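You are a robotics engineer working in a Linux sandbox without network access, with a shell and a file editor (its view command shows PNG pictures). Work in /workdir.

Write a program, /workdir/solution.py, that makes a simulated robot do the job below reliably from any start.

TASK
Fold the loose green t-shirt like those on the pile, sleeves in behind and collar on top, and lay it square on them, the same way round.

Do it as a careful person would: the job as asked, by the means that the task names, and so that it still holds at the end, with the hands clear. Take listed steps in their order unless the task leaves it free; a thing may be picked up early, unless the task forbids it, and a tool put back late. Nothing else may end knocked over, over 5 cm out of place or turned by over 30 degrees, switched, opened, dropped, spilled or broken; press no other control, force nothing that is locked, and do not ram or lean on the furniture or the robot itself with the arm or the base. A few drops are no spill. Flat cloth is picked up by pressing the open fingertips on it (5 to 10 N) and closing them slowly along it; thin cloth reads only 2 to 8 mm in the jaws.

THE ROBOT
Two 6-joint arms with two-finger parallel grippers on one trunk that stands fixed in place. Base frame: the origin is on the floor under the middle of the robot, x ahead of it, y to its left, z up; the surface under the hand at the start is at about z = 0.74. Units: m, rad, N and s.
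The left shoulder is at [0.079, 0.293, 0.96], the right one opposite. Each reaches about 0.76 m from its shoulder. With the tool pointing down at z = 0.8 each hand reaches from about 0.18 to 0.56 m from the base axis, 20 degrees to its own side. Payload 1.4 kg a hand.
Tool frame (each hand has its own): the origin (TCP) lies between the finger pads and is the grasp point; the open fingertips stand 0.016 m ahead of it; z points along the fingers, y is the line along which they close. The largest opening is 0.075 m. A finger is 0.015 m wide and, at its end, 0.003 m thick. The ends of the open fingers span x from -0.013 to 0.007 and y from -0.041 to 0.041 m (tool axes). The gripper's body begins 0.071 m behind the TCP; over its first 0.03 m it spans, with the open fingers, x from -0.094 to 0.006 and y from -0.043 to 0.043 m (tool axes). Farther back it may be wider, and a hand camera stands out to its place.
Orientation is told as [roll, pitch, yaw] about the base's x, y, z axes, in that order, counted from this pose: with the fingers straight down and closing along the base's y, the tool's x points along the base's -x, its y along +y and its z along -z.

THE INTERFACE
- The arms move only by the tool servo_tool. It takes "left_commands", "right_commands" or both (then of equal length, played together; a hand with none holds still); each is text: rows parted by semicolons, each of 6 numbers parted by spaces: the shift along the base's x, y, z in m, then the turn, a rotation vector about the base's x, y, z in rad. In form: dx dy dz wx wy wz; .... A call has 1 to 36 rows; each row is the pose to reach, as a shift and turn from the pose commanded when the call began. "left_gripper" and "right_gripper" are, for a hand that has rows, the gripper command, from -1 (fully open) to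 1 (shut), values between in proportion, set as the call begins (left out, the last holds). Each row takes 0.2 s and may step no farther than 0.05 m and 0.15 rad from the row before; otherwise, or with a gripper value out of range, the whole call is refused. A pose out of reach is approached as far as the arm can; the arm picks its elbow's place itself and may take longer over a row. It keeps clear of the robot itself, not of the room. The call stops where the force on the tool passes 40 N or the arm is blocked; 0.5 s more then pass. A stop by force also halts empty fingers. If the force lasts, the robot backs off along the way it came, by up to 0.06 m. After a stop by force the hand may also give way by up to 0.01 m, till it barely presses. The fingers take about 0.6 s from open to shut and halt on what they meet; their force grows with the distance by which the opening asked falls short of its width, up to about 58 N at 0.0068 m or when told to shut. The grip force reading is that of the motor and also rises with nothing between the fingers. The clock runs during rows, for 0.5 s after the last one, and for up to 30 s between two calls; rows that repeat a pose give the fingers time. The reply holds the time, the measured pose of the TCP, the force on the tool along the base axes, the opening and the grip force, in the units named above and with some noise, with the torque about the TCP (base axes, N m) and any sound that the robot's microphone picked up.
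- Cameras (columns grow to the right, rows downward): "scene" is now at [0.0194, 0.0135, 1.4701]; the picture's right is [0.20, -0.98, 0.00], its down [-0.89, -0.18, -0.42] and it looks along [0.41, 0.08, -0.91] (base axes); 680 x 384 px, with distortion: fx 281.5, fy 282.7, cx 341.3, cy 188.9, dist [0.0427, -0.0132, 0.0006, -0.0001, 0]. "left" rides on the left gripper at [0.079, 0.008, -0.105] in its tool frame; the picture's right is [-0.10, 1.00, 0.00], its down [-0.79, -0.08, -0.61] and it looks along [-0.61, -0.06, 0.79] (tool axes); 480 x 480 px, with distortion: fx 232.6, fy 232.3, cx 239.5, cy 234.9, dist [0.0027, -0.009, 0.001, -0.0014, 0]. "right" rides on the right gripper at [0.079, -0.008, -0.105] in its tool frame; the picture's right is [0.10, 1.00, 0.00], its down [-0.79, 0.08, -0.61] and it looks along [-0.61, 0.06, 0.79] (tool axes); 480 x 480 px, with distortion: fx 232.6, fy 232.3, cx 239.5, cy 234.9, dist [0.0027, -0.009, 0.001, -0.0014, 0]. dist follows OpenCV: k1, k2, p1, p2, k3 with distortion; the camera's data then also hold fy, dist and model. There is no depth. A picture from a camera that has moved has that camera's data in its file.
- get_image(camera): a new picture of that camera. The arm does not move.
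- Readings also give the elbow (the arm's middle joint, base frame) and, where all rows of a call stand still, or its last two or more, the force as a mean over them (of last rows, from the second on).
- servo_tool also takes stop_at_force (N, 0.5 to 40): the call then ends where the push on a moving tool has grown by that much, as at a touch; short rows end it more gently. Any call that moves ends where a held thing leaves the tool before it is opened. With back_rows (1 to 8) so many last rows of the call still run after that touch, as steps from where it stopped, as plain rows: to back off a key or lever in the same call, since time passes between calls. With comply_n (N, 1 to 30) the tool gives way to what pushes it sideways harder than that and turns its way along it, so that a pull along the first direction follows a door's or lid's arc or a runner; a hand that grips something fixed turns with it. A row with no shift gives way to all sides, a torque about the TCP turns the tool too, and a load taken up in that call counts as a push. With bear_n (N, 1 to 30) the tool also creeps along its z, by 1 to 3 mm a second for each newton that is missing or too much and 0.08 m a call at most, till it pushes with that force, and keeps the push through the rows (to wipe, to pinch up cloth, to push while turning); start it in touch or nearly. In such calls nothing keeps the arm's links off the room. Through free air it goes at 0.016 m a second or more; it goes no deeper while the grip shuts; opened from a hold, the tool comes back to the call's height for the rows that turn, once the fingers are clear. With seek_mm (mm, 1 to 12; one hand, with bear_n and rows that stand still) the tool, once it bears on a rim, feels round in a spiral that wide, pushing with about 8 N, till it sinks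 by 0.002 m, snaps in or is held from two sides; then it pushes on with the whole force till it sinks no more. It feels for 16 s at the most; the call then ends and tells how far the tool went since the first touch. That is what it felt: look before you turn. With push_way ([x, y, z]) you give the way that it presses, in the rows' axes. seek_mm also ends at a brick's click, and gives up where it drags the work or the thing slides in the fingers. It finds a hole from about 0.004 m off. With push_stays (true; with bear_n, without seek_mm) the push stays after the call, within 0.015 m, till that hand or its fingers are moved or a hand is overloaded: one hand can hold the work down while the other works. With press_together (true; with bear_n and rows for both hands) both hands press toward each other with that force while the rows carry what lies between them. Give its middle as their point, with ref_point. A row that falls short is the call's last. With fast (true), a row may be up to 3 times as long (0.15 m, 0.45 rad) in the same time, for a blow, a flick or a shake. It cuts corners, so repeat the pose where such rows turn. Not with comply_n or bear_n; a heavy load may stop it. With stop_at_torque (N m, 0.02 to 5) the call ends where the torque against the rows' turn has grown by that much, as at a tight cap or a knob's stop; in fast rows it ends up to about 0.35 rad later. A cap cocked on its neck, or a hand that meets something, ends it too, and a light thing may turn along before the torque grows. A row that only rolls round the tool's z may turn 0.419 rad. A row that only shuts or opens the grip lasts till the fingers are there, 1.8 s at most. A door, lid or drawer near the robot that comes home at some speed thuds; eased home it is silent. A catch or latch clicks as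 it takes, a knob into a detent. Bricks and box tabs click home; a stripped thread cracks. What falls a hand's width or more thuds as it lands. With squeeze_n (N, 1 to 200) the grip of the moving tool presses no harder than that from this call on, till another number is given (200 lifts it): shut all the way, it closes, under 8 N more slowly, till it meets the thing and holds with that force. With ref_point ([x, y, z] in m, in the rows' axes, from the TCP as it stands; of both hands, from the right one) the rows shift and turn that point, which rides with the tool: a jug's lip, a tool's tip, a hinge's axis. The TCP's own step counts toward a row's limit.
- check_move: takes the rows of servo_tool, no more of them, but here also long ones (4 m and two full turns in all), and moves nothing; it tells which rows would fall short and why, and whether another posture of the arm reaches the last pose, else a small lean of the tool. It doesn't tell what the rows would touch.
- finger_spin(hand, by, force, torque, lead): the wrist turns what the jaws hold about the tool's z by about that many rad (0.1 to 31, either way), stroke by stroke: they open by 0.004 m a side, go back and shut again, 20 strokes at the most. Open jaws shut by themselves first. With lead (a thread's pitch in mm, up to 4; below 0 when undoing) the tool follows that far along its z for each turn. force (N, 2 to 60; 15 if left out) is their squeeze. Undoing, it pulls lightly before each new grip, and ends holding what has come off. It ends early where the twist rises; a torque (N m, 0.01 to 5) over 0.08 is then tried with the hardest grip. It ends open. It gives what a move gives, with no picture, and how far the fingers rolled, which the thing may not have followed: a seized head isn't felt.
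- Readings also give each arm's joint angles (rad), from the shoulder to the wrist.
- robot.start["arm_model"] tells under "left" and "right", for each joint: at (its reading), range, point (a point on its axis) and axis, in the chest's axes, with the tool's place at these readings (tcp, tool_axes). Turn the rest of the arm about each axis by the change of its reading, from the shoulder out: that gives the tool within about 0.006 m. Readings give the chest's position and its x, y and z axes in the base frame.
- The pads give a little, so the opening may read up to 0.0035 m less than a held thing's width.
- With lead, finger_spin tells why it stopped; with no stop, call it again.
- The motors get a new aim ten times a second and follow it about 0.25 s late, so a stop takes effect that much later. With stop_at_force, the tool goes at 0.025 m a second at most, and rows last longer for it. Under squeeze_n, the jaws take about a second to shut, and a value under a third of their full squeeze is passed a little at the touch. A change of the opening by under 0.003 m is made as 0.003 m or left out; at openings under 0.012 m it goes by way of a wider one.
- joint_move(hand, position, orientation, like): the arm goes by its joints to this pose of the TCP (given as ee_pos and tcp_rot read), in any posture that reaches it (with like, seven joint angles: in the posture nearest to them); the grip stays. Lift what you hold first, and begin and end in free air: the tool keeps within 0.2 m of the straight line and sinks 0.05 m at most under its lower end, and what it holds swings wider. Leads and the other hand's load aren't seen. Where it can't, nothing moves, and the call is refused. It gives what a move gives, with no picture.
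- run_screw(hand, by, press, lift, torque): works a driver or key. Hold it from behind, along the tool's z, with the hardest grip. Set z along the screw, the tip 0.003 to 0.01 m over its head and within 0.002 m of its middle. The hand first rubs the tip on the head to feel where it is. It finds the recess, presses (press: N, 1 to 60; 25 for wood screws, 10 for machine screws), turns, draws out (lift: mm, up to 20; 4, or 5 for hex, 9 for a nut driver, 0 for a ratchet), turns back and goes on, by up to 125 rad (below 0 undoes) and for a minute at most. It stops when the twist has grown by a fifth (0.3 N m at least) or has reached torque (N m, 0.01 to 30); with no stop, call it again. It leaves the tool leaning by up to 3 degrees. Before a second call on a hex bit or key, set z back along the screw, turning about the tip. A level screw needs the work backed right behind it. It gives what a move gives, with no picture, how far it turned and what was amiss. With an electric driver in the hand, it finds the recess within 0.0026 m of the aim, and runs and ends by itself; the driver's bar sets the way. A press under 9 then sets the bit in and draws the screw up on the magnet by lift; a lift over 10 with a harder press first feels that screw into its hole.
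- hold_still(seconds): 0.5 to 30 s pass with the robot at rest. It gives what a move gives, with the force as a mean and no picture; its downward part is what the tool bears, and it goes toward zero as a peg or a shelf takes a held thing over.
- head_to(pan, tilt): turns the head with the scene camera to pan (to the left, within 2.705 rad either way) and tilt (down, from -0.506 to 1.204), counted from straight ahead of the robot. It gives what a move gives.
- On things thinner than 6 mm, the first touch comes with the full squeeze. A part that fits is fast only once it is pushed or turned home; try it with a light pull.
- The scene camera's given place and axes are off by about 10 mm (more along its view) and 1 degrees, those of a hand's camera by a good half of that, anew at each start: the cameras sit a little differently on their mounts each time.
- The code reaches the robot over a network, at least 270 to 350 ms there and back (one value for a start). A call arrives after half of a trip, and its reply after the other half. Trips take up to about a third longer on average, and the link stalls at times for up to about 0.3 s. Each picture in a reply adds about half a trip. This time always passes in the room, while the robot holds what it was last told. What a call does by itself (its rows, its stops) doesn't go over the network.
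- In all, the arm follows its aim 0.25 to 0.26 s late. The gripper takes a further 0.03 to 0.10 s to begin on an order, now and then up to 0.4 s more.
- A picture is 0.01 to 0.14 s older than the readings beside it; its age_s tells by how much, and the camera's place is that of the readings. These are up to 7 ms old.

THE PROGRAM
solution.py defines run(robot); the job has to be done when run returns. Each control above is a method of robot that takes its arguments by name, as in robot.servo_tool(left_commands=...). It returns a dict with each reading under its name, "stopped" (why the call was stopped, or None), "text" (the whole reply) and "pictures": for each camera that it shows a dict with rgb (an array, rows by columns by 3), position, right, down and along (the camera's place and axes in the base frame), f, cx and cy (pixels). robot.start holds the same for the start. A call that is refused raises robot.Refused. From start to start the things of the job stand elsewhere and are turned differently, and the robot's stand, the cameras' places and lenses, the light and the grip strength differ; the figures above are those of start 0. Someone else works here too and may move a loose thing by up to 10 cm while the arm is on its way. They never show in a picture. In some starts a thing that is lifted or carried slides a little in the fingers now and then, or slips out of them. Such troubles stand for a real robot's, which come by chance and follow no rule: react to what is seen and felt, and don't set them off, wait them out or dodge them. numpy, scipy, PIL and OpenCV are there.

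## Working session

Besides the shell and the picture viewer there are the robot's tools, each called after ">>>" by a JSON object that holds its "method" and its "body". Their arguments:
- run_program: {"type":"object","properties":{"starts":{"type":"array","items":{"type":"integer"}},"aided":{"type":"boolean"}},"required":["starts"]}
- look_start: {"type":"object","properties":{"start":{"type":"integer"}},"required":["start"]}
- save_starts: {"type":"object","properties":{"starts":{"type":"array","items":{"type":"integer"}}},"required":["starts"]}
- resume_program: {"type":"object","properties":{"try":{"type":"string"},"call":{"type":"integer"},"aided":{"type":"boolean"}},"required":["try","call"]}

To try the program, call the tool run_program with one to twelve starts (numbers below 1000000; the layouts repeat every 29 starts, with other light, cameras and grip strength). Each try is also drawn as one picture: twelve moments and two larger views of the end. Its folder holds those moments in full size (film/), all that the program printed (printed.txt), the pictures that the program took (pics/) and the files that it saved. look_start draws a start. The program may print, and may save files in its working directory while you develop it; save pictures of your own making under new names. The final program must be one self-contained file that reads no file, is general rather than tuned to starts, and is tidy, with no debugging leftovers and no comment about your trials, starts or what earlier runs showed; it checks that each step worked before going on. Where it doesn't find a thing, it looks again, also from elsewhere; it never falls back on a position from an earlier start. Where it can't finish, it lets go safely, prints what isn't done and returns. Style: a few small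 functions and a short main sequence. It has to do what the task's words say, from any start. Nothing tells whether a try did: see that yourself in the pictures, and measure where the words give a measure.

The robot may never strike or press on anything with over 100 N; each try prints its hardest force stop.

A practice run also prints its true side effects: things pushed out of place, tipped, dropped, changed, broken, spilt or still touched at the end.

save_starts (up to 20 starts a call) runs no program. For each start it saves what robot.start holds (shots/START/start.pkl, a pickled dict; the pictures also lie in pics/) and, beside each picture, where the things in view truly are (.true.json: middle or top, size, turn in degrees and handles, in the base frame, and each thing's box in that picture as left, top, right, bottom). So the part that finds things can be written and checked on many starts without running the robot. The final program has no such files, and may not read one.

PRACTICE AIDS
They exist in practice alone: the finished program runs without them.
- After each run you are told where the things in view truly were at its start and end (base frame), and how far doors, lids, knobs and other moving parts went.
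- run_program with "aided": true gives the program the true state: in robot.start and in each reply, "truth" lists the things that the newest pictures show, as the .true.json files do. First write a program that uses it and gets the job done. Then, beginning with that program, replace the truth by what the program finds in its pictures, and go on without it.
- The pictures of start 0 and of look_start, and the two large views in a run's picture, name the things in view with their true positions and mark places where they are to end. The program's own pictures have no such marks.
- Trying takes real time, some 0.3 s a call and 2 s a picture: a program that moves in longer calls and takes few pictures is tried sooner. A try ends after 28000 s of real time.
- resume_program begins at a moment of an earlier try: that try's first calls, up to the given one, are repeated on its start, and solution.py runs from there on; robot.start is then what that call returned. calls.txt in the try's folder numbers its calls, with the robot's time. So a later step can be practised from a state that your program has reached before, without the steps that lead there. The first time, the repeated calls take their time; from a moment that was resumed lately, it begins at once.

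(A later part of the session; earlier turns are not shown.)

```bash
cd /workdir/dev; wc -l core.py wrap.py var.py; cat core.py
```

```text
  503 core.py
   49 wrap.py
    0 var.py
  552 total
"""Fold the loose t-shirt, sleeves behind and collar on top, and lay it square on the pile.

A pose on the table is (x, y, heading); the heading points from hem to collar. In a pose's own
axes, u runs toward the collar and v to the left. Hand positions are those of the fingertips.
"""
import cv2
import numpy as np
from scipy.optimize import least_squares
from scipy.spatial import cKDTree
from scipy.spatial.transform import Rotation

HANDS = ("left", "right")
SIDE = {"left": 1, "right": -1}
UP = np.array([0.0, 0.0, 1.0])
DOWN = np.diag([-1.0, 1.0, -1.0])       # tool axes with the fingers straight down
TIP = np.array([0.0, 0.0, 0.016])       # fingertips in the tool frame
TABLE, PILE_TOP = 0.74, 0.781
PLATE = (0.17, 0.44, 0.90)              # front, half width and top of the robot's plate, with a margin
LOWEST = {"left": 0.758, "right": 0.8}  # for the hand's body and camera; the right one passes over the pile

# What it costs to turn a hand about its closing line, about the height of a pinched ridge, and about its length.
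FREE, LEVEL, HOLDING = (1, 2, 1.5), (1, 2, 12), (4, 2, 1)

# Half outlines of the shirt, (u from the hem, v), and the outline of the pile as the head sees it.
COLLAR = [(0.4885, 0.068), (0.4995, 0.058), (0.4885, 0.035), (0.4835, 0)]
OPEN = [(0, 0), (0, 0.182), (0.2945, 0.182), (0.281, 0.219), (0.381, 0.281), (0.4505, 0.166)] + COLLAR
TUCKED = [(0, 0), (0, 0.095), (0.476, 0.1)] + COLLAR
STACK = [(-0.129, 0), (-0.111, 0.102), (0, 0.105), (0.078, 0.109), (0.119, 0.079), (0.116, -0.03),
         (0.107, -0.097), (0.083, -0.117), (-0.02, -0.116), (-0.101, -0.106), (-0.121, -0.073)]
WAIST = 0.247                           # the cross fold, from the hem: the origin of the shirt's pose
PACKET = (0.244, 0.215)                 # length and width of a folded shirt
PINCH = 0.064                           # opening of the fingers for a pinch
RIDGE = 0.022                           # cloth that stands between the fingers after it


class Trouble(Exception):
    """A step did not work."""


# ---------------------------------------------------------------- geometry

def turn(vector):
    return cv2.Rodrigues(np.asarray(vector, float))[0]


def turn_between(a, b):
    return Rotation.from_matrix(b @ a.T).as_rotvec()


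def tool(yaw, lean=0.0):
    """Tool axes: fingers down, then leaning forward about their closing line, then yawed."""
    return turn([0, 0, yaw]) @ turn([0, -lean, 0]) @ DOWN


def spot(pose, u, v, z):
    c, s = np.cos(pose[2]), np.sin(pose[2])
    return np.stack(np.broadcast_arrays(pose[0] + c * u - s * v, pose[1] + s * u + c * v, z), -1)


def own_axes(pose, points):
    c, s = np.cos(pose[2]), np.sin(pose[2])
    return (points[:, :2] - pose[:2]) @ np.array([[c, -s], [s, c]])


def shoulder(hand):
    return np.array([0.06, 0.3 * SIDE[hand], 0.96])


def room(hand, tip, rot, gap):
    """Margins of a hand's pose to the arm's limits, the robot's plate and the table."""
    wrist = tip - rot @ [0.044, 0, 0.1824] - shoulder(hand)
    out = wrist * [1, 1, 0] / np.hypot(*wrist[:2])
    dip = np.arctan2(rot[2, 2], rot[:, 2] @ out)
    x, z = wrist @ out - 0.02 - 0.074 * np.cos(dip), wrist[2] - 0.074 * np.sin(dip)
    span = np.hypot(x, z)
    forearm = np.arctan2(z, x) - np.arccos(np.clip((span ** 2 - 0.0062) / (0.504 * span), -1, 1))
    axis = np.sin(dip) * out - np.cos(dip) * UP
    spin = np.arctan2(axis @ rot[:, 1], axis @ rot[:, 0])
    parts = [(0, s * (gap / 2 + 0.033), -0.085) for s in (1, -1)]
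    parts += [(-0.094, s * 0.043, -0.087) for s in (1, -1)] + [(0.09, s * 0.015, -0.121) for s in (1, -1)]
    parts = tip + np.array(parts) @ rot.T
    plate = (np.stack([parts[:, 0], abs(parts[:, 1]), parts[:, 2]], 1) - PLATE).max(1)
    return np.r_[0.1 * (0.495 - span), 0.509 - span, 0.1 * (1.47 - abs(forearm - dip - 0.243)), 0.1 * (1.97 - abs(spin)),
                 plate, parts[:, 2] - LOWEST[hand]]


def feasible(hand, tip, rot, gap, costs):
    """The orientation nearest to rot that the arm can take."""
    if room(hand, tip, rot, gap).min() >= 0:
        return rot
    along = np.cross(rot[:, 1], UP)
    along /= np.linalg.norm(along)
    axes, cost = np.array([rot[:, 1], np.cross(along, rot[:, 1]), along]), 0.006 * np.array(costs)

    def residual(w):
        return np.r_[cost * w, np.minimum(room(hand, tip, turn(w @ axes) @ rot, gap), 0)]
    return turn(least_squares(residual, np.zeros(3), method="lm", xtol=1e-3, ftol=1e-3).x @ axes) @ rot


def between(a, b, step, spin):
    """Poses (position, axes) from just after a up to b, at most step and spin apart."""
    w = turn_between(a[1], b[1])
    n = int(max(np.linalg.norm(b[0] - a[0]) / step, np.linalg.norm(w) / spin) - 1e-6) + 1
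    return n, lambda k: (a[0] + (b[0] - a[0]) * k, turn(w * k) @ a[1])


def eased(rows):
    """Every fourth row, but closer together at both ends, for a soft start and stop."""
    picks, k, stride = [], 0, 0
    while k < len(rows):
        stride = min(stride + 1, 4, int(np.sqrt(2 * (len(rows) - k) + 0.25) - 0.5))
        k += stride
        picks.append(rows[k - 1])
    return picks


def subdivide(path, step, spin):
    """Fill in a path, a list of {hand: (position, axes)}; its first entry is left out."""
    out = []
    for a, b in zip(path, path[1:]):
        legs = {hand: between(a[hand], b[hand], step, spin) for hand in b}
        n = max(count for count, _ in legs.values())
        out += [{hand: at(k / n) for hand, (_, at) in legs.items()} for k in range(1, n + 1)]
    return out


# ---------------------------------------------------------------- arms

def bearing(force):
    return dict(bear_n=force, push_way=[0, 0, -1])


class Arms:
    def __init__(self, robot):
        self.robot, self.state = robot, dict(robot.start)
        self.gap = {hand: 0.075 for hand in HANDS}

    def pose(self, hand):
        rot = Rotation.from_euler("xyz", self.state[hand + "_tcp_rot"]).as_matrix() @ DOWN
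        return self.state[hand + "_ee_pos"] + rot @ TIP, rot

    def here(self, hands=HANDS, rise=0.0):
        return {hand: (self.pose(hand)[0] + rise * UP, self.pose(hand)[1]) for hand in hands}

    def play(self, rows, gap=None, **options):
        """One call. A gap of -1 shuts the fingers hard."""
        for hand in rows[0]:
            tip, rot = self.pose(hand)
            steps = [np.r_[p - r @ TIP - (tip - rot @ TIP), turn_between(rot, r)] for p, r in (row[hand] for row in rows)]
            options[hand + "_commands"] = ";".join(" ".join(f"{x:.5f}" for x in step) for step in steps)
            if gap is not None:
                options[hand + "_gripper"] = float(np.clip(1 - (gap + 0.002) / 0.03825, -1, 1))
                self.gap[hand] = max(gap, 0)
        reply = self.robot.servo_tool(**options)
        self.state.update(reply)
        if reply["stopped"]:
            raise Trouble(f"a move was stopped ({reply['stopped']})")
        if any(np.linalg.norm(self.pose(hand)[0] - tip) > 0.04 for hand, (tip, _) in rows[-1].items()):
            raise Trouble("a hand could not reach its place")

    def move(self, path, step=0.046, gap=None, hold=0, costs=FREE, **options):
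        """Follow a path, tilting each hand as far as its reach and the surroundings call for."""
        def possible(rows):
            return [{hand: (tip, feasible(hand, tip, rot, max(self.gap[hand] if gap is None else gap, 0.015), costs))
                     for hand, (tip, rot) in row.items()} for row in rows]
        start = [self.here(path[0])]
        rows = possible(eased(subdivide(start + possible(path), step / 4, 0.033)))
        rows = subdivide(start + rows + rows[-1:] * hold, 0.047, 0.145)
        for k in range(0, len(rows), 36):
            self.play(rows[k:k + 36], gap, **options)

    def press(self, places, force):
        """Set the fingertips down on the cloth and let them bear on it."""
        self.move([{hand: (tip + 0.012 * UP, rot) for hand, (tip, rot) in places.items()}], step=0.02,
                  costs=LEVEL if min(self.gap[hand] for hand in places) > 0 else FREE)
        for rows in (6, 2, 2):
            self.play([self.here(places)] * rows, **bearing(force))
            if all(self.state[hand + "_force"][2] > 0.6 * force for hand in places):
                return

    def withdraw(self, wide=False):
        """Lift the hands and take them out of the head's view of the shirt, or with wide of the pile too."""
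        rest = {"left": (np.array([0.27, 0.55, 0.92]), tool(0.8)), "right": (np.array([0.28, -0.33, 0.9]), tool(0.5))}
        if wide:
            rest["right"] = np.array([0.25, -0.62, 0.95]), tool(-0.8)
        lifted = {}
        for hand, (tip, rot) in self.here().items():
            toward = (shoulder(hand) - tip) * [0.03, 0.03, 0]
            lifted[hand] = tip + toward * [tip[0] > 0.3, 1, 0] + UP * np.clip(0.87 - tip[2], 0, 0.07), rot
        path = [lifted, rest]
        if "left" in lifted and lifted["left"][0][1] < -0.05:
            path.insert(1, {"left": (np.array([0.36, 0.02, 0.92]), tool(-0.8, 0.5)), "right": rest["right"]})
        self.move(path)


# ---------------------------------------------------------------- vision

class Shape:
    """A closed outline that runs from its near end up the left side, seen at height z."""

    def __init__(self, corners, z):
        corners = np.array(corners, float)
        points, normals = [], []
        for a, b in zip(corners, np.roll(corners, -1, 0)):
            length = np.linalg.norm(b - a)
            for k in np.arange(0.001, length, 0.002):
                points.append(a + (b - a) * k / length)
                normals.append(np.array([a[1] - b[1], b[0] - a[0]]) / length)
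        self.z, self.corners, self.points, self.normals = z, corners, np.array(points), np.array(normals)
        self.tree = cKDTree(self.points)

    def at(self, pose, every=1):
        return spot(pose, *self.points[::every].T, self.z)[..., :2]

    def outside(self, pose, points):
        """How far each point lies outside of the outline (below 0: inside)."""
        own = own_axes(pose, points)
        distance, i = self.tree.query(own)
        across = ((own - self.points[i]) * self.normals[i]).sum(1)
        return np.where(distance < 0.004, across, np.sign(across) * distance)

    def search(self, points, guess, span, swing):
        """The pose within span and swing of the guess that puts most of the outline on the points."""
        corner = guess[:2] - 0.75
        grid = np.ones((300, 300), np.uint8)
        grid[tuple(np.clip((points[:, :2] - corner) / 0.005, 0, 299).astype(int).T)] = 0
        near = np.exp(-(cv2.distanceTransform(grid, cv2.DIST_L2, 3) / 2) ** 2)
        shifts = np.arange(-span, span + 0.001, 0.01)
        cells = np.round(shifts / 0.005).astype(int)
        found = []
        for angle in np.arange(-swing, swing + 0.001, 0.04):
            i, j = ((self.at(guess + [0, 0, angle], 10) - corner) / 0.005).astype(int).T
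            score = near[i + cells[:, None, None], j + cells[None, :, None]].mean(2)
            a, b = np.unravel_index(score.argmax(), score.shape)
            found.append((score[a, b], shifts[a], shifts[b], angle))
        return guess + max(found)[1:]

    def fit(self, points, guess, span=0.12, swing=0.4):
        """The best pose, and the share of the outline that was seen there."""
        pose = self.search(points, np.asarray(guess, float), span, swing)
        close = points[abs(self.outside(pose, points)) < 0.025]
        if len(close) < 20:
            return pose, 0.0
        pose = least_squares(lambda p: self.outside(p, close), pose, loss="cauchy", f_scale=0.012, max_nfev=15).x
        return pose, np.mean(cKDTree(close[:, :2]).query(self.at(pose))[0] < 0.015)


def shirt_shape(left, right, z):
    return Shape([(u - WAIST, v) for u, v in left + [(u, -v) for u, v in right[-2:0:-1]]], z)


FLAT = shirt_shape(OPEN, OPEN, 0.743)
HALF_DONE = shirt_shape(TUCKED, OPEN, 0.744)
STRIP = shirt_shape(TUCKED, TUCKED, 0.747)
PILE = Shape(STACK, 0.76)


def green_patches(picture):
    """The outlines of all green cloth in a picture, in thirds of a pixel."""
    rgb = cv2.GaussianBlur(picture["rgb"].astype(np.float32), (0, 0), 0.6)
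    light = rgb.sum(2)
    rgb = cv2.resize(rgb / np.median(rgb[light > np.percentile(light, 75)], 0) + 0.02, None, fx=3, fy=3)
    green = (rgb[..., 0] < 0.83 * rgb[..., 1]) & (rgb[..., 2] < 0.95 * rgb[..., 1])
    green = cv2.morphologyEx(green.astype(np.uint8), cv2.MORPH_OPEN, np.ones((5, 5), np.uint8))
    return [c for c in cv2.findContours(green, cv2.RETR_EXTERNAL, cv2.CHAIN_APPROX_NONE)[0] if cv2.contourArea(c) > 2000]


def green_edges(picture):
    """Viewing rays, in the camera's axes, of the outer edges of all green cloth in a picture."""
    pixels = [c[::4] for c in green_patches(picture)]
    if not pixels:
        return np.zeros((0, 3))
    lens = np.array([[picture["f"], 0, picture["cx"]], [0, picture["fy"], picture["cy"]], [0, 0, 1]])
    rays = cv2.undistortPoints((np.vstack(pixels) - 1) / 3, lens, np.array(picture["dist"], float))[:, 0]
    return np.c_[rays, np.ones(len(rays))]


class Eye:
    """The head's camera."""
    VIEWS = ((0.0, 1.1), (0.5, 1.15), (-0.7, 1.15), (-0.2, 0.85))

    def __init__(self, robot):
        self.robot, self.mount = robot, np.zeros(6)

    def look(self, view=None):
        if view:
            self.robot.head_to(pan=view[0], tilt=view[1])
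        picture = self.robot.get_image(camera="scene")["pictures"]["scene"]
        self.view = picture, green_edges(picture)
        return self.view

    def edges(self, z, view=None, mount=None):
        """Where the edges in a view (else the last) lie, taken to be at height z."""
        picture, rays = view or self.view
        mount = self.mount if mount is None else mount
        axes = np.array([picture["right"], picture["down"], picture["along"]]).T
        origin, rays = picture["position"] + axes @ mount[:3], rays @ (axes @ turn(mount[3:])).T
        return origin + rays * (z - origin[2]) / np.minimum(rays[:, 2:], -0.01)

    def survey(self):
        """Find the flat shirt and the pile, and learn how the camera sits on its mount:
        the shirt has to come out in one and the same place from every turn of the head."""
        views = [self.look(view) for view in self.VIEWS[::-1]]
        points = self.edges(FLAT.z)
        if not len(points):
            raise Trouble("no green shirt is in view")
        shirt, seen = FLAT.fit(points, np.r_[np.median(points[:, :2], 0), 0], 0.3, 1.5)
        views = [(p, rays[abs(FLAT.outside(shirt, self.edges(FLAT.z, (p, rays)))) < 0.05][::2]) for p, rays in views]

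        def residual(x):
            edges = np.vstack([self.edges(FLAT.z, view, x[3:9]) for view in views])
            return np.r_[FLAT.outside(x, edges) - x[9], 0.01 * x[3:9]]
        x = np.r_[shirt, np.zeros(7)]
        for scale in (0.005, 0.001):
            x = least_squares(residual, x, loss="cauchy", f_scale=scale, max_nfev=12).x
        self.mount = x[3:9]
        shirt = self.find(FLAT, x[:3])
        points = self.edges(PILE.z)
        rest = points[(FLAT.outside(shirt, points) > 0.03) & (np.hypot(*points[:, :2].T) < 1)]
        if not len(rest):
            raise Trouble("no pile is in view")
        return shirt, self.find(PILE, np.r_[np.median(rest[:, :2], 0), 0], swing=1.2, fresh=False)

    def find(self, shape, guess, swing=0.4, fresh=True):
        """The pose of a shape near the guess; if too little of it shows, look again from elsewhere."""
        for k, view in enumerate((None,) + self.VIEWS[::-1]):
            if fresh or k:
                self.look(view)
            pose, seen = shape.fit(self.edges(shape.z), guess, swing=swing)
            if seen > 0.55:
                return pose
        raise Trouble("the pile is not in view" if shape is PILE else "the shirt does not lie as it should")

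    def moved(self, shape, pose):
        """Whether green now shows beside a shape where there was none: the arms can only hide it."""
        before = self.edges(shape.z)
        self.look()
        now = self.edges(shape.z)
        now = now[abs(shape.outside(pose, now) - 0.06) < 0.05]
        return np.sum(cKDTree(before).query(now)[0] > 0.012) > 25


# ---------------------------------------------------------------- steps

def hover(arms, eye, shape, pose, hands_at, gap):
    """Bring the hands over their places on the cloth; returns the pose that the cloth has then."""
    settled = False
    for _ in range(4):
        above = [{hand: (np.r_[tip[:2], z], rot) for hand, (tip, rot) in hands_at(pose).items()} for z in (0.83, 0.775)]
        arms.move(above, gap=gap, costs=LEVEL if gap > 0 else FREE)
        if settled or not eye.moved(shape, pose):
            return pose
        arms.withdraw()
        before, pose = pose, eye.find(shape, pose)
        settled = np.linalg.norm(pose[:2] - before[:2]) < 0.005
    raise Trouble("the shirt does not stay in its place")


V = dict(force=6, spread=0.015, step=0.025, level=False, a={"left": (0.17, 0.15, 0), "right": (-0.2, -0.14, 0)},
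         b={"left": (0.155, 0.008, -1.0), "right": (-0.19, 0, -1.0)}, stop=False, spread2=0.005, end=0.004, end1=-0.02, need=0.002,
         h1=(0.097, 0.095), h2=(0.1, 0.095), grip=0.06, leans=(0.8, -0.25), taut=0.009, u0=0.08, u1=-0.1, **{'in': 0.15})


def snap(arms, *cameras):
    pass


def inspect(arms, pile, full=True):
    pass


def slide(arms, eye, shape, pose, goal, places):
    """Turn and shift the shirt on the table under two fingertips, which draw apart to keep it taut.
    places: (u, v, tool yaw) of each hand."""
    apart = np.subtract(places["left"], places["right"])[:2]
    apart /= np.linalg.norm(apart)

    def hands_at(pose, spread=0.0, heights=dict.fromkeys(HANDS, shape.z - 0.003)):
        return {hand: (spot(pose, *((u, v) + SIDE[hand] * spread * apart), heights[hand]), tool(pose[2] + yaw))
                for hand, (u, v, yaw) in places.items()}
    pose = hover(arms, eye, shape, pose, hands_at, 0.0)
    arms.press(hands_at(pose), V["force"])
    heights = {hand: arms.pose(hand)[0][2] for hand in HANDS}
    path = [hands_at(pose + k * (goal - pose), V["spread" if shape is FLAT else "spread2"] * np.sqrt(k), heights) for k in np.linspace(0, 1, 13)[1:]]
    arms.move(path, step=V["step"], **bearing(V["force"]))


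def pinch(arms, grips, thickness):
    """Gather the cloth under each hand into a ridge, till every layer is between the fingers."""
    for attempt in range(3):
        if attempt:
            arms.move([{hand: (tip + 0.035 * UP, rot) for hand, (tip, rot) in grips.items()}], gap=0.074, costs=LEVEL)
        arms.press(grips, 8)
        arms.play([arms.here(grips)], -1, **bearing(8))
        grips = {hand: grip for hand, grip in grips.items() if arms.state[hand + "_finger_gap"] < thickness}
        if not grips:
            return
    if any(arms.state[hand + "_finger_gap"] < thickness / 2 for hand in grips):
        raise Trouble("the fingers could not pinch the cloth")


def fold_side(arms, eye, shape, pose, side, line, end):
    """Lift the shirt by a fold line till that side hangs, and lay it down again so that the side goes under.
    The hands end by this much inward of where they pinched."""
    def hands_at(pose, inward=0.0, z=0.0):
        return {hand: (spot(pose, u - WAIST, side * (v - inward), TABLE + z), tool(pose[2]))
                for hand, u, v in zip(HANDS, (0.435, 0.03), line)}
    pose = hover(arms, eye, shape, pose, hands_at, PINCH)
    pinch(arms, hands_at(pose), V['need'])
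    lift = [(0.03, 0.032), (0.08, 0.115), (V['in'], 0.173)]
    lay = [(V['in'] - 0.005, 0.135), (0.09 + end, 0.07), (0.04 + end, 0.022), (end, 0.014)]
    arms.move([hands_at(pose, *point) for point in lift], step=0.03, hold=1)
    arms.move([hands_at(pose, *point) for point in lay], step=0.02)
    arms.play([arms.here()], 0.025)
    arms.withdraw()


def carrying(pose, u, z, taut=0.0):
    """The hands on the cross fold of a packet. They lean away from each other to leave room,
    and tilt together about the fold, which does not twist it, as far as their reach calls for."""
    def hands(tilt):
        about = turn(tilt * np.array([np.sin(pose[2]), -np.cos(pose[2]), 0]))
        return {hand: (spot(pose, u, SIDE[hand] * (V['grip'] + taut), z), about @ tool(pose[2] - np.pi / 2, lean))
                for hand, lean in zip(HANDS, V['leans'])}

    def cost(tilt):
        return 0.02 * abs(tilt) - sum(np.minimum(room(hand, *place, 0.025), 0).sum() for hand, place in hands(tilt).items())
    return hands(min(np.arange(-0.3, 1.21, 0.05), key=cost) if taut else 0)


def landing(pile):
    """The path that lays the hanging packet on the pile, from the far edge toward the near one.
    Where the left arm cannot reach the far edge, the packet comes down turned and is drawn round a bend."""
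    start, end, low = V['u0'], V['u1'], PILE_TOP + 0.022
    descent = [(start, 0.25), (start, 0.21), (start - 0.015, 0.185), (start - 0.05, 0.145), (start - 0.095, 0.1), (end + 0.025, 0.05)]
    taut = V['taut']

    def overreach(pose, u, z):
        offset = spot(pose, u, V['grip'] + taut, z) - shoulder("left")
        return np.hypot(np.hypot(*offset[:2]) - 0.02, offset[2]) - 0.75

    def bent(angle):
        pivot = spot(pile, end, 0.21, 0)
        return np.r_[spot(np.r_[pivot[:2], pile[2] + angle], -end, -0.21, 0)[:2], pile[2] + angle]
    toward = (shoulder("left") - spot(pile, end, 0, 0)) * [1, 1, 0]
    pile = pile + toward / np.linalg.norm(toward) * max(overreach(pile, end, low), 0)
    pile[0] += max(PLATE[0] + 0.008 - spot(pile, end, V['grip'] + taut, 0)[0], 0)
    for bend in np.arange(0, 0.9, 0.04):
        if all(overreach(bent(bend), u, PILE_TOP + z) < 0 for u, z in descent):
            break
    path = [carrying(bent(bend), u, PILE_TOP + z, taut) for u, z in descent]
    path += [carrying(bent(angle), end, low + 0.015, taut) for angle in np.linspace(bend, 0, 1 + int(bend / 0.1 + 0.9))]
    return path + [carrying(pile, end, low, taut)]


def fold_onto_pile(arms, eye, pose, pile):
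    """Pick the strip up by its waist, so that it hangs doubled, and lay it on the pile; returns the pile's pose."""
    def hands_at(pose, z=TABLE + 0.005, taut=0.0):
        return carrying(pose, 0, z, taut)
    pose = hover(arms, eye, STRIP, pose, hands_at, PINCH)
    pinch(arms, hands_at(pose), 0.0045)
    eye.robot.head_to(pan=-0.7, tilt=1.15)
    path = landing(pile)
    arms.move([hands_at(pose, 0.8, V['taut']), hands_at(pose, 1.04, V['taut']), path[0]], step=0.035, hold=2, costs=HOLDING)
    eye.look()
    arms.move(path[1:], step=0.02, hold=2, costs=HOLDING)
    eye.look()
    arms.play([arms.here()], 0.025)
    return pile


def fold_and_stack(arms, eye):
    arms.withdraw(wide=True)
    shirt, pile = eye.survey()

    # With the collar to the left, each arm has one end of a side's fold line in reach.
    goal = np.array([0.47, np.clip(PILE.at(pile)[:, 1].max() + 0.33, 0.14, 0.18), 1.52])
    slide(arms, eye, FLAT, shirt, goal, V["a"])
    arms.withdraw()
    shirt = eye.find(FLAT, goal)
    fold_side(arms, eye, FLAT, shirt, 1, V['h1'], V['end1'])
    shirt = eye.find(HALF_DONE, shirt)
    fold_side(arms, eye, HALF_DONE, shirt, -1, V['h2'], V['end'])
    shirt = eye.find(STRIP, shirt)

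    # With the collar ahead again, the arms stand side by side for the cross fold.
    goal = np.array([0.45, np.clip(PILE.at(pile)[:, 1].max() + 0.23, 0.02, 0.07), 0.45])
    slide(arms, eye, STRIP, shirt, goal, V["b"])
    arms.withdraw(wide=True)
    shirt, pile = eye.find(STRIP, goal), eye.find(PILE, pile, fresh=False)
    if V['stop']: return
    pile = fold_onto_pile(arms, eye, shirt, pile)
    arms.withdraw(wide=True)
    eye.look()
    inspect(arms, pile)


def run(robot):
    arms, eye = Arms(robot), Eye(robot)
    try:
        fold_and_stack(arms, eye)
    except (Trouble, robot.Refused) as trouble:
        print(f"The shirt is not folded on the pile: {trouble}.")
```

```bash
cd /workdir/dev; cat wrap.py var.py mk.sh fin.py wid.py; ls ../runs | tail -14; ls ../runs/024_start2 ../runs/024_start2/pics
```

```text
# ================= dev wrapper
import builtins, traceback, time
def log(*a):
    with open("log.txt","a") as f: builtins.print(*a,file=f)
IDS={(0.3486, 0.1844, 0.9528): 0, (0.3435, 0.2609, 0.9836): 1, (0.326, 0.2796, 0.9526): 2, (0.3074, 0.2465, 0.9525): 3, (0.3115, 0.1188, 0.9528): 4, (0.3294, 0.2203, 1.0072): 5, (0.3039, 0.1378, 1.0176): 6, (0.3533, 0.1776, 0.9526): 7, (0.3831, 0.2195, 0.9524): 8, (0.2953, 0.1531, 1.0129): 9, (0.3478, 0.1896, 0.9524): 10, (0.2831, 0.1764, 1.0275): 11, (0.342, 0.2852, 0.9819): 12, (0.2704, 0.0393, 0.9528): 13, (0.3264, 0.0708, 0.953): 14, (0.3485, 0.1852, 0.9526): 15, (0.3411, 0.1979, 0.9526): 16, (0.3576, 0.1674, 0.9527): 17, (0.3085, 0.1278, 0.9526): 18, (0.3151, 0.1133, 0.9524): 19, (0.317, 0.2345, 0.9887): 20, (0.3482, 0.2869, 0.9863): 21, (0.2961, 0.1538, 1.0042): 22, (0.3122, 0.1148, 0.9938): 23, (0.2838, 0.1757, 1.0113): 24, (0.2947, 0.1568, 0.9745): 25, (0.299, 0.148, 0.9758): 26, (0.3518, 0.1753, 0.9528): 27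, (0.3545, 0.1768, 0.9525): 28}
def which(robot): return IDS.get(tuple(robot.start["left_ee_pos"]),-1)
def where(): return "/".join(f.name for f in traceback.extract_stack()[:-2] if f.name not in ("play","move","fold_and_stack","run","<module>","main","core_run","look","<listcomp>") and f.filename==where.__code__.co_filename)
class Proxy:
    def __init__(s,r): s.r=r; s.start=r.start; s.Refused=r.Refused; s.n=0; s.st=dict(r.start)
    def __getattr__(s,name):
        def call(**k):
            s.n+=1
            try: rep=getattr(s.r,name)(**k)
            except s.r.Refused as e: log(s.n,name,"REFUSED",e); raise
            line=f"{s.n} {name[:5]}{'' if k.get('camera','scene')=='scene' else 'H'} {where()} t={rep.get('time_s')} {rep.get('stopped') or ''}"
            for h in HANDS:
                if h+"_commands" in k:
                    rows=k[h+"_commands"].split(";"); last=np.array(rows[-1].split(),float)
                    R=lambda st:Rotation.from_euler("xyz",st[h+"_tcp_rot"]).as_matrix()@DOWN
                    e=np.array(rep[h+"_ee_pos"])-s.st[h+"_ee_pos"]-last[:3]; w=turn_between(turn(last[3:])@R(s.st),R(rep))
                    line+=f" | {h[0]} n{len(rows)} {(rep[h+'_ee_pos']+R(rep)@TIP).round(3)} e{(e*1000).round().astype(int)} w{np.degrees(w).round().astype(int)} F{rep[h+'_force']} gap {rep[h+'_finger_gap']}"
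            s.st.update(rep); log(line)
            for l in rep["text"].split("\n"):
                if name=="servo_tool" and not l.startswith(("time_s","left_","right_","chest","head pan","left joints","right joints")): log("      >>",l)
            if name=="get_image":
                for t in rep.get("truth",[]):
                    if "neck" in t:
                        if t.get("own_corners")!=getattr(s,"lt",None) or 1: log("   truth",{k:v for k,v in t.items() if k not in("name","corners","box")})
            return rep
        return call
_fit=Shape.fit
def fit(self,*a,**k):
    pose,seen=_fit(self,*a,**k)
    log("   fit",[n for n,v in globals().items() if v is self],pose[:2].round(4),np.degrees(pose[2]).round(1),"seen",round(float(seen),2)); return pose,seen
Shape.fit=fit
def snap(arms,*cams):
    for c in cams: arms.robot.get_image(camera=c)
def inspect(arms,pile,full=True):
    try: arms.move([{"right":(spot(pile,-0.02,-0.1,0.9),tool(pile[2]+0.9,-0.1))}],gap=0.074)
    except Trouble as e: log("inspect",e)
    snap(arms,"right")
core_run=run
def run(robot):
    global START
    START=which(robot); log("start",START)
    if "variant" in globals(): variant(START)
    try: core_run(Proxy(robot))
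    except Exception: log(traceback.format_exc()); raise
#!/bin/bash
cd /workdir; cat dev/core.py dev/wrap.py "$@" > solution.py; python3 -c "import solution"
"""fin.py run starts... : the end state in the pile's axes: head view, top view with the pile's outline (red), side view"""
import sys,glob,re,ast; sys.path.insert(0,'/workdir/dev')
from rect import *
import core,vt
def pileview(f,pile,z,res=0.001,half=0.17):
    p=loadpic(f); n=int(2*half/res); g=half-(np.arange(n)+.5)*res; U,V=np.meshgrid(g,g,indexing='ij')
    P=core.spot(pile,U,V,z).reshape(-1,3); A=np.array([p['right'],p['down'],p['along']]); C=(P-p['position'])@A.T; C[:,2]=np.maximum(C[:,2],1e-3)
    K=np.array([[p['f'],0,p['cx']],[0,p['fy'],p['cy']],[0,0,1]]); px=cv2.projectPoints(C,np.zeros(3),np.zeros(3),K,np.array(p['dist'],float))[0].reshape(n,n,2).astype(np.float32)
    return cv2.remap(p['rgb'],px[...,0],px[...,1],cv2.INTER_CUBIC)
G=lambda im:(255*(im/255.)**0.65).astype(np.uint8)
def mask(im):
    r=cv2.GaussianBlur(im.astype(np.float32),(0,0),1); L=r.sum(2); r=r/np.median(r[L>np.percentile(L,85)],0)+0.02
    m=((r[...,0]<0.85*r[...,1])&(r[...,2]<0.97*r[...,1])).astype(np.uint8); m=cv2.morphologyEx(m,cv2.MORPH_OPEN,np.ones((5,5),np.uint8))
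    return max(cv2.findContours(m,cv2.RETR_EXTERNAL,cv2.CHAIN_APPROX_NONE)[0],key=cv2.contourArea)
def last_truth(d):
    t=[l for l in open(d+'/log.txt') if l.startswith('   truth')]
    return ast.literal_eval(t[-1][9:])
if __name__=='__main__':
  run=int(sys.argv[1]); tiles=[]
  for s in sys.argv[2:]:
    d=f'/workdir/runs/{run:03d}_start{s}'; q,pile=vt.truth(int(s)); t=last_truth(d)
    o=lambda p:np.r_[core.own_axes(pile,np.array([p]))[0],p[2]-0.781]*1000
    f=lambda p:'(%4.0f %4.0f %3.0f)'%tuple(o(p))
    print(f'{s:>3} c',f(t['centre']),'top',round((t['top_z']-.781)*1000),'neck',f(t['neck']),'hem',f(t['own_corners'][0]),f(t['own_corners'][1]),'slv',f(t['own_corners'][3]),f(t['own_corners'][2]),t['lies_open'])
    H=[h for h in sorted(glob.glob(d+'/pics/*_right.png')) if not h.endswith('000_right.png')]; S=sorted(glob.glob(d+'/pics/*_scene.png'))[-1]
    ims=[G(pileview(S,pile,0.79,0.34/320))]
    if len(H)>=3:
        c=mask(pileview(H[0],pile,0.768,0.34/320,0.25)); x,y,w,h=cv2.boundingRect(c); mid=np.array([x+w/2,y+h/2])
        sh=(235-mid)*0.34/320; pl=np.r_[core.spot(pile,sh[1],sh[0],0)[:2],pile[2]]
        c=mask(pileview(H[0],pl,0.768,0.34/320)); a=G(pileview(H[-2],pl,0.79,0.34/320)); cv2.polylines(a,[c],True,(255,0,0),1)
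        ims+=[a,cv2.resize(G(loadpic(H[-1])['rgb'][:400,40:440]),(320,320),interpolation=cv2.INTER_AREA)]
    else: ims+=[ims[0]*0]*2
    ims=[cv2.resize(i,(320,320)) for i in ims]
    cv2.putText(ims[0],s,(5,315),0,0.6,(255,0,0),2); tiles.append(np.hstack(ims))
  if len(tiles)%2: tiles.append(tiles[0]*0)
  cv2.imwrite('/workdir/dev/m.png',np.vstack([np.hstack(tiles[i:i+2]) for i in range(0,len(tiles),2)])[:,:,::-1])
"""wid.py run starts: measured edges (left/right v) of the cloth after every step, in the fitted pose's axes"""
import sys,re,ast,glob,numpy as np; sys.path.insert(0,'/workdir/dev'); import core,vt
from rect import loadpic
def entries(d):
    L=open(d+'/log.txt').read().split('\n'); F=sorted(f for f in glob.glob(d+'/pics/*_scene.png') if not f.endswith('000_scene.png')); k=0; out=[]
    for i,l in enumerate(L):
        m=re.match(r'\d+ (\w+) (\S*)',l)
        if m and m[1]=='get_i':
            j=i+1; t=None; fits=[]
            while j<len(L) and L[j].startswith('   '):
                if L[j].startswith('   truth'): t=ast.literal_eval(L[j][9:])
                f=re.match(r"   fit \['(\w+)'\] \[\s*(\S+)\s+(\S+)\s*\] (\S+) seen (\S+)",L[j])
                if f: fits.append((f[1],np.array([float(f[2]),float(f[3]),np.radians(float(f[4]))]),float(f[5])))
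                j+=1
            out.append(dict(file=F[k] if k<len(F) else None,where=m[2],truth=t,fits=fits,prev=L[i-1])); k+=1
    return out
def eye_of(d):
    E=entries(d); e=core.Eye(vt.Fake([x['file'] for x in E[:5]])); e.survey(); return e,E
if __name__=='__main__':
  for s in sys.argv[2:]:
    d=f'/workdir/runs/{int(sys.argv[1]):03d}_start{s}'; e,E=eye_of(d)
    for x in E[5:]:
        if not x['fits'] or x['fits'][0][0] not in('STRIP',) or 'moved' in x['where']: continue
        name,p,seen=x['fits'][0]; pic=loadpic(x['file']); P=core.own_axes(p,e.edges(0.747,(pic,core.green_edges(pic))))
        P=P[(abs(P[:,1])<0.17)&(abs(P[:,0])<0.3)]; row=''
        for u in (-0.22,-0.12,0,0.1,0.18):
            q=P[abs(P[:,0]-u)<0.01,1]; a,b=(np.median(q[q>0]) if (q>0).any() else np.nan),(np.median(q[q<0]) if (q<0).any() else np.nan)
            row+='| %3.0f %4.0f =%3.0f '%(a*1000,b*1000,(a-b)*1000)
        t=x['truth']; o=lambda q:'%4.0f'%(core.own_axes(p,np.array([q]))[0,1]*1000); c=t['own_corners']
        print(f'{s:>3} {np.degrees(p[2]):3.0f} {seen:4}',row,'neck',o(t['neck']),'hem',o(c[0]),o(c[1]),'slv',o(c[3]),o(c[2]),'top %2.0f'%((t['top_z']-.74)*1000))
022_start9
023_start6
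024_start0
024_start12
024_start14
024_start18
024_start19
024_start2
024_start23
024_start4
024_start5
024_start7
024_start8
024_start9
../runs/024_start2:
calls.txt
film
film.png
log.txt
pics
printed.txt
solution.py

../runs/024_start2/pics:
000_left.json
000_left.png
000_right.json
000_right.png
000_scene.json
000_scene.png
004_scene.json
004_scene.png
006_scene.json
006_scene.png
008_scene.json
008_scene.png
010_scene.json
010_scene.png
011_scene.json
011_scene.png
014_scene.json
014_scene.png
020_scene.json
020_scene.png
022_scene.json
022_scene.png
033_scene.json
033_scene.png
035_scene.json
035_scene.png
045_scene.json
045_scene.png
047_scene.json
047_scene.png
055_scene.json
055_scene.png
057_scene.json
057_scene.png
066_scene.json
066_scene.png
068_scene.json
068_scene.png
072_scene.json
072_scene.png
074_right.json
074_right.png
```

```bash
cd /workdir/dev; python3 wid.py 24 2 5 9 12 7 0 18 4 8 19 14 23; cat vt.py rect.py seq.py
```

```text
  2  80  1.0 |  94 -102 =196 |  96  -90 =185 |  92  -89 =181 |  92  -90 =182 |  94  -95 =190  neck   -5 hem   41  -44 slv  -46   32 top 29
  2  31 0.89 |  89  -95 =184 |  93  -85 =177 |  92  -82 =174 |  90  -88 =177 |  89  -95 =184  neck   -9 hem   35  -35 slv  -47   30 top 28
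  5  83 0.85 |  99 -100 =199 |  97  -98 =195 |  93  -91 =184 |  91  -91 =182 |  88  -92 =180  neck  -18 hem   40  -46 slv  -49   25 top 30
  5  30 0.83 | 101 -107 =208 |  96  -94 =190 |  91  -86 =177 |  87  -91 =178 |  81  -93 =174  neck  -24 hem   43  -58 slv  -50   25 top 30
  9  85  1.0 | 100 -100 =200 |  97  -94 =191 |  92  -94 =185 |  93  -94 =187 | 102  -99 =201  neck  -13 hem   33  -37 slv  -44    6 top 27
  9  29 0.95 | 100 -155 =256 |  97  -93 =190 |  92  -90 =181 |  91  -92 =183 |  98  -96 =194  neck  -17 hem   35  -59 slv  -48    4 top 25
  9  29 0.95 | 100 -153 =253 |  97  -94 =191 |  92  -90 =181 |  91  -91 =183 |  99  -96 =195  neck  -17 hem   35  -59 slv  -48    4 top 25
 12  85 0.99 |  99 -104 =204 | 102 -103 =205 | 101  -98 =199 |  99 -101 =200 |  99  -99 =198  neck   -3 hem   44  -36 slv  -44   46 top 26
 12  30 0.97 |  97 -107 =205 |  99  -99 =198 |  97  -94 =191 |  95  -96 =191 |  93  -96 =189  neck   -7 hem   45  -38 slv  -46   42 top 26
  7  86 0.96 |  97 -100 =197 |  97  -97 =194 |  98  -95 =193 |  96  -98 =194 | 101 -102 =203  neck   15 hem   34  -37 slv  -47   32 top 26
  7  30 0.96 |  91  -98 =189 |  96  -92 =188 |  96  -90 =186 |  95  -95 =190 |  96 -100 =196  neck   12 hem   27  -37 slv  -44   32 top 23
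  0  84 0.96 |  96 -100 =196 |  97  -95 =191 |  94  -93 =188 |  95  -95 =190 | 102 -103 =205  neck    5 hem   46   -6 slv  -41   36 top 28
  0  28 0.95 |  91  -95 =186 |  93  -90 =182 |  93  -84 =177 |  93  -88 =180 |  96  -99 =195  neck   -1 hem   37   -7 slv  -40   32 top 29
 18  84 0.99 | 101 -105 =207 | 100  -97 =197 |  94  -99 =194 |  97  -96 =193 | 102  -99 =201  neck   11 hem   41  -42 slv  -42   40 top 26
 18  29 0.98 | 102 -111 =212 |  97  -99 =196 |  94  -91 =185 |  96  -94 =190 |  98  -98 =196  neck    5 hem   37  -51 slv  -43   37 top 25
  4  83  1.0 | 106 -108 =214 | 103 -103 =206 | 100 -101 =201 |  99  -98 =197 | 103 -106 =209  neck    1 hem   55  -46 slv  -51   21 top 26
  4  31 0.99 |  94 -104 =198 |  96  -91 =187 |  97  -93 =189 |  95  -96 =191 |  96 -102 =198  neck   -7 hem   41  -57 slv  -55   17 top 26
  8  87 0.99 |  98 -107 =205 | 103 -101 =204 | 104 -103 =207 | 101 -103 =204 | 104 -104 =208  neck    8 hem   29  -64 slv  -51   35 top 30
  8  29 0.96 |  96 -104 =200 |  97  -94 =191 | 101  -98 =199 | 100 -100 =200 | 102 -104 =206  neck    4 hem   20 -109 slv  -54   32 top 29
 19  77 0.95 | 100  -92 =192 |  99 -102 =200 |  98 -100 =198 |  98  -96 =194 |  99 -104 =203  neck   17 hem   56  -25 slv    1   36 top 26
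 19  32 0.95 |  98  -81 =179 |  95  -98 =193 |  95  -94 =189 |  96  -95 =190 |  95 -100 =195  neck   16 hem   47  -24 slv    0   35 top 25
 14  84 0.96 | 100  -99 =199 | 100 -100 =200 |  94  -98 =192 |  99  -98 =198 | 105 -103 =207  neck   20 hem   36  -36 slv  -40   38 top 26
 14  30 0.96 | 101 -110 =211 |  99 -101 =200 |  93  -93 =186 |  97  -96 =192 | 101 -102 =203  neck   16 hem   37  -51 slv  -37   37 top 26
 23  82 0.99 |  94 -102 =197 | 102  -97 =199 |  96  -96 =192 |  96 -101 =197 | 102 -100 =202  neck  -11 hem   32  -42 slv  -39   14 top 26
 23  32 0.94 |  94 -102 =196 |  99  -94 =193 |  96  -92 =188 |  95  -99 =194 |  98 -100 =198  neck  -14 hem   34  -40 slv  -41   13 top 26
import sys,glob,json,time; sys.path.insert(0,'/workdir/dev')
from core import *
from rect import loadpic
def truth(s):
    T=json.load(open(f'/workdir/shots/{s%29}/pics/000_scene.true.json'))['things']
    t=[t for t in T if 'neck' in t][0]; c=np.array(t['own_corners']); hem=(c[0]+c[1])/2; d=(c[0]-c[1])*0.364+(c[3]-c[2])*0.55
    a=np.arctan2(d[1],d[0])-np.pi/2; q=np.array([hem[0]+WAIST*np.cos(a),hem[1]+WAIST*np.sin(a),a])
    t=max([t for t in T if 'yaw' in t],key=lambda t:t['centre'][2])
    return q,np.array([*t['centre'][:2],np.radians(t['yaw']+90)])
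class Fake:
    def __init__(s,fs): s.fs=list(fs)
    def head_to(s,**k): pass
    def get_image(s,camera):
        if s.fs: s.p=loadpic(s.fs.pop(0))
        return {"pictures":{"scene":s.p}}
if __name__=='__main__':
  for s in (0,4,6,9,11,12,13,14,18,19,21,26):
    e=Eye(Fake([f'/workdir/runs/015_start{s}/pics/00{k}_scene.png' for k in (9,7,3,5)])); t=time.time()
    sh,pl=e.survey(); t=time.time()-t; q,qp=truth(s); f=lambda d:(d*[1000,1000,57.3]).round(1)
    t1=time.time(); r=PILE.fit(e.edges(PILE.z),pl); r2=FLAT.fit(e.edges(FLAT.z),sh)
    print(s,f(sh-q),f(pl-qp),round(r[1],2),round(r2[1],2),round(t,2),round(time.time()-t1,2))
import sys; sys.path.insert(0,'/workdir/dev')
from geo import *
def proj(p,P):
    d=P-p['position']; c=np.stack([d@p['right'],d@p['down'],d@p['along']],-1)
    x=c[...,0]/c[...,2];y=c[...,1]/c[...,2];k1,k2,p1,p2,k3=p['dist'];r2=x*x+y*y;g=1+k1*r2+k2*r2*r2+k3*r2**3
    return np.stack([p['f']*(x*g+2*p1*x*y+p2*(r2+2*x*x))+p['cx'],p['fy']*(y*g+p1*(r2+2*y*y)+2*p2*x*y)+p['cy']],-1)
def topview(p,z,x0,x1,y0,y1,res=0.001):
    X,Y=np.meshgrid(np.arange(x1,x0,-res),np.arange(y1,y0,-res),indexing='ij')
    uv=proj(p,np.stack([X,Y,np.full_like(X,z)],-1)).astype(np.float32)
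    return cv2.remap(p['rgb'],uv[...,0],uv[...,1],cv2.INTER_CUBIC)
def loadpic(f):
    p=json.load(open(f[:-4]+'.json'))
    for k in ('position','right','down','along','dist'): p[k]=np.array(p[k],float)
    p['rgb']=cv2.imread(f)[:,:,::-1].copy(); return p
def grid(im,x1,y1,res,step=0.05):
    im=im.copy()
    for x in np.arange(np.floor(x1/step)*step,x1-im.shape[0]*res,-step):
        r=int(round((x1-x)/res)); im[r:r+1,::4]=(255,0,0); cv2.putText(im,f"{x:.2f}",(0,r),0,0.35,(255,0,0))
    for y in np.arange(np.floor(y1/step)*step,y1-im.shape[1]*res,-step):
        c=int(round((y1-y)/res)); im[::4,c:c+1]=(255,0,0); cv2.putText(im,f"{y:.2f}",(c,10),0,0.35,(255,0,0))
    return im
if __name__=='__main__':
    p=pickle.load(open('/workdir/runs/004_start1/e1_scene.pkl','rb'))
    im=grid(topview(p,0.742,0.2,0.85,-0.5,0.5),0.85,0.5,0.001)
    cv2.imwrite('/workdir/dev/m.png',im[:,:,::-1])
"""seq.py run starts... : top views after each step, one row a start"""
import sys,glob,re; sys.path.insert(0,'/workdir/dev')
from rect import *
run=sys.argv[1]; rows=[]; res=0.0026
def pics(d):
    L=open(d+'/log.txt').read().split('\n'); F=sorted(f for f in glob.glob(d+'/pics/*_scene.png') if not f.endswith('000_scene.png'))
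    out=[];k=0;prev=''
    for l in L:
        m=re.match(r'\d+ (\w+) (\S*)',l)
        if not m: continue
        if m[1]=='get_i':
            if k<len(F) and prev.startswith('servo') and 'hover' not in m[2] and 'survey' not in m[2]: out.append(F[k])
            k+=1
        if m[1]!='get_iH': prev=m[1]+m[2]
    return out
if __name__=='__main__':
  for s in sys.argv[2:]:
    sel=pics(f'/workdir/runs/{int(run):03d}_start{s}')[:4]
    ims=[]
    for f in sel:
        im=topview(loadpic(f),0.745,0.16,0.78,-0.22,0.42,res); im=(255*(im/255.)**0.7).astype(np.uint8)
        cv2.putText(im,s+' '+f.split('/')[-1][:3],(5,im.shape[0]-6),0,0.45,(255,0,0)); ims.append(im)
    while len(ims)<4: ims.append(ims[0]*0)
    rows.append(np.hstack(ims))
  if len(rows)>5:
    if len(rows)%2: rows.append(rows[0]*0)
    h=len(rows)//2; rows=[np.hstack([rows[i],rows[i+h]]) for i in range(h)]
  cv2.imwrite('/workdir/dev/m.png',np.vstack(rows)[:,:,::-1])
```

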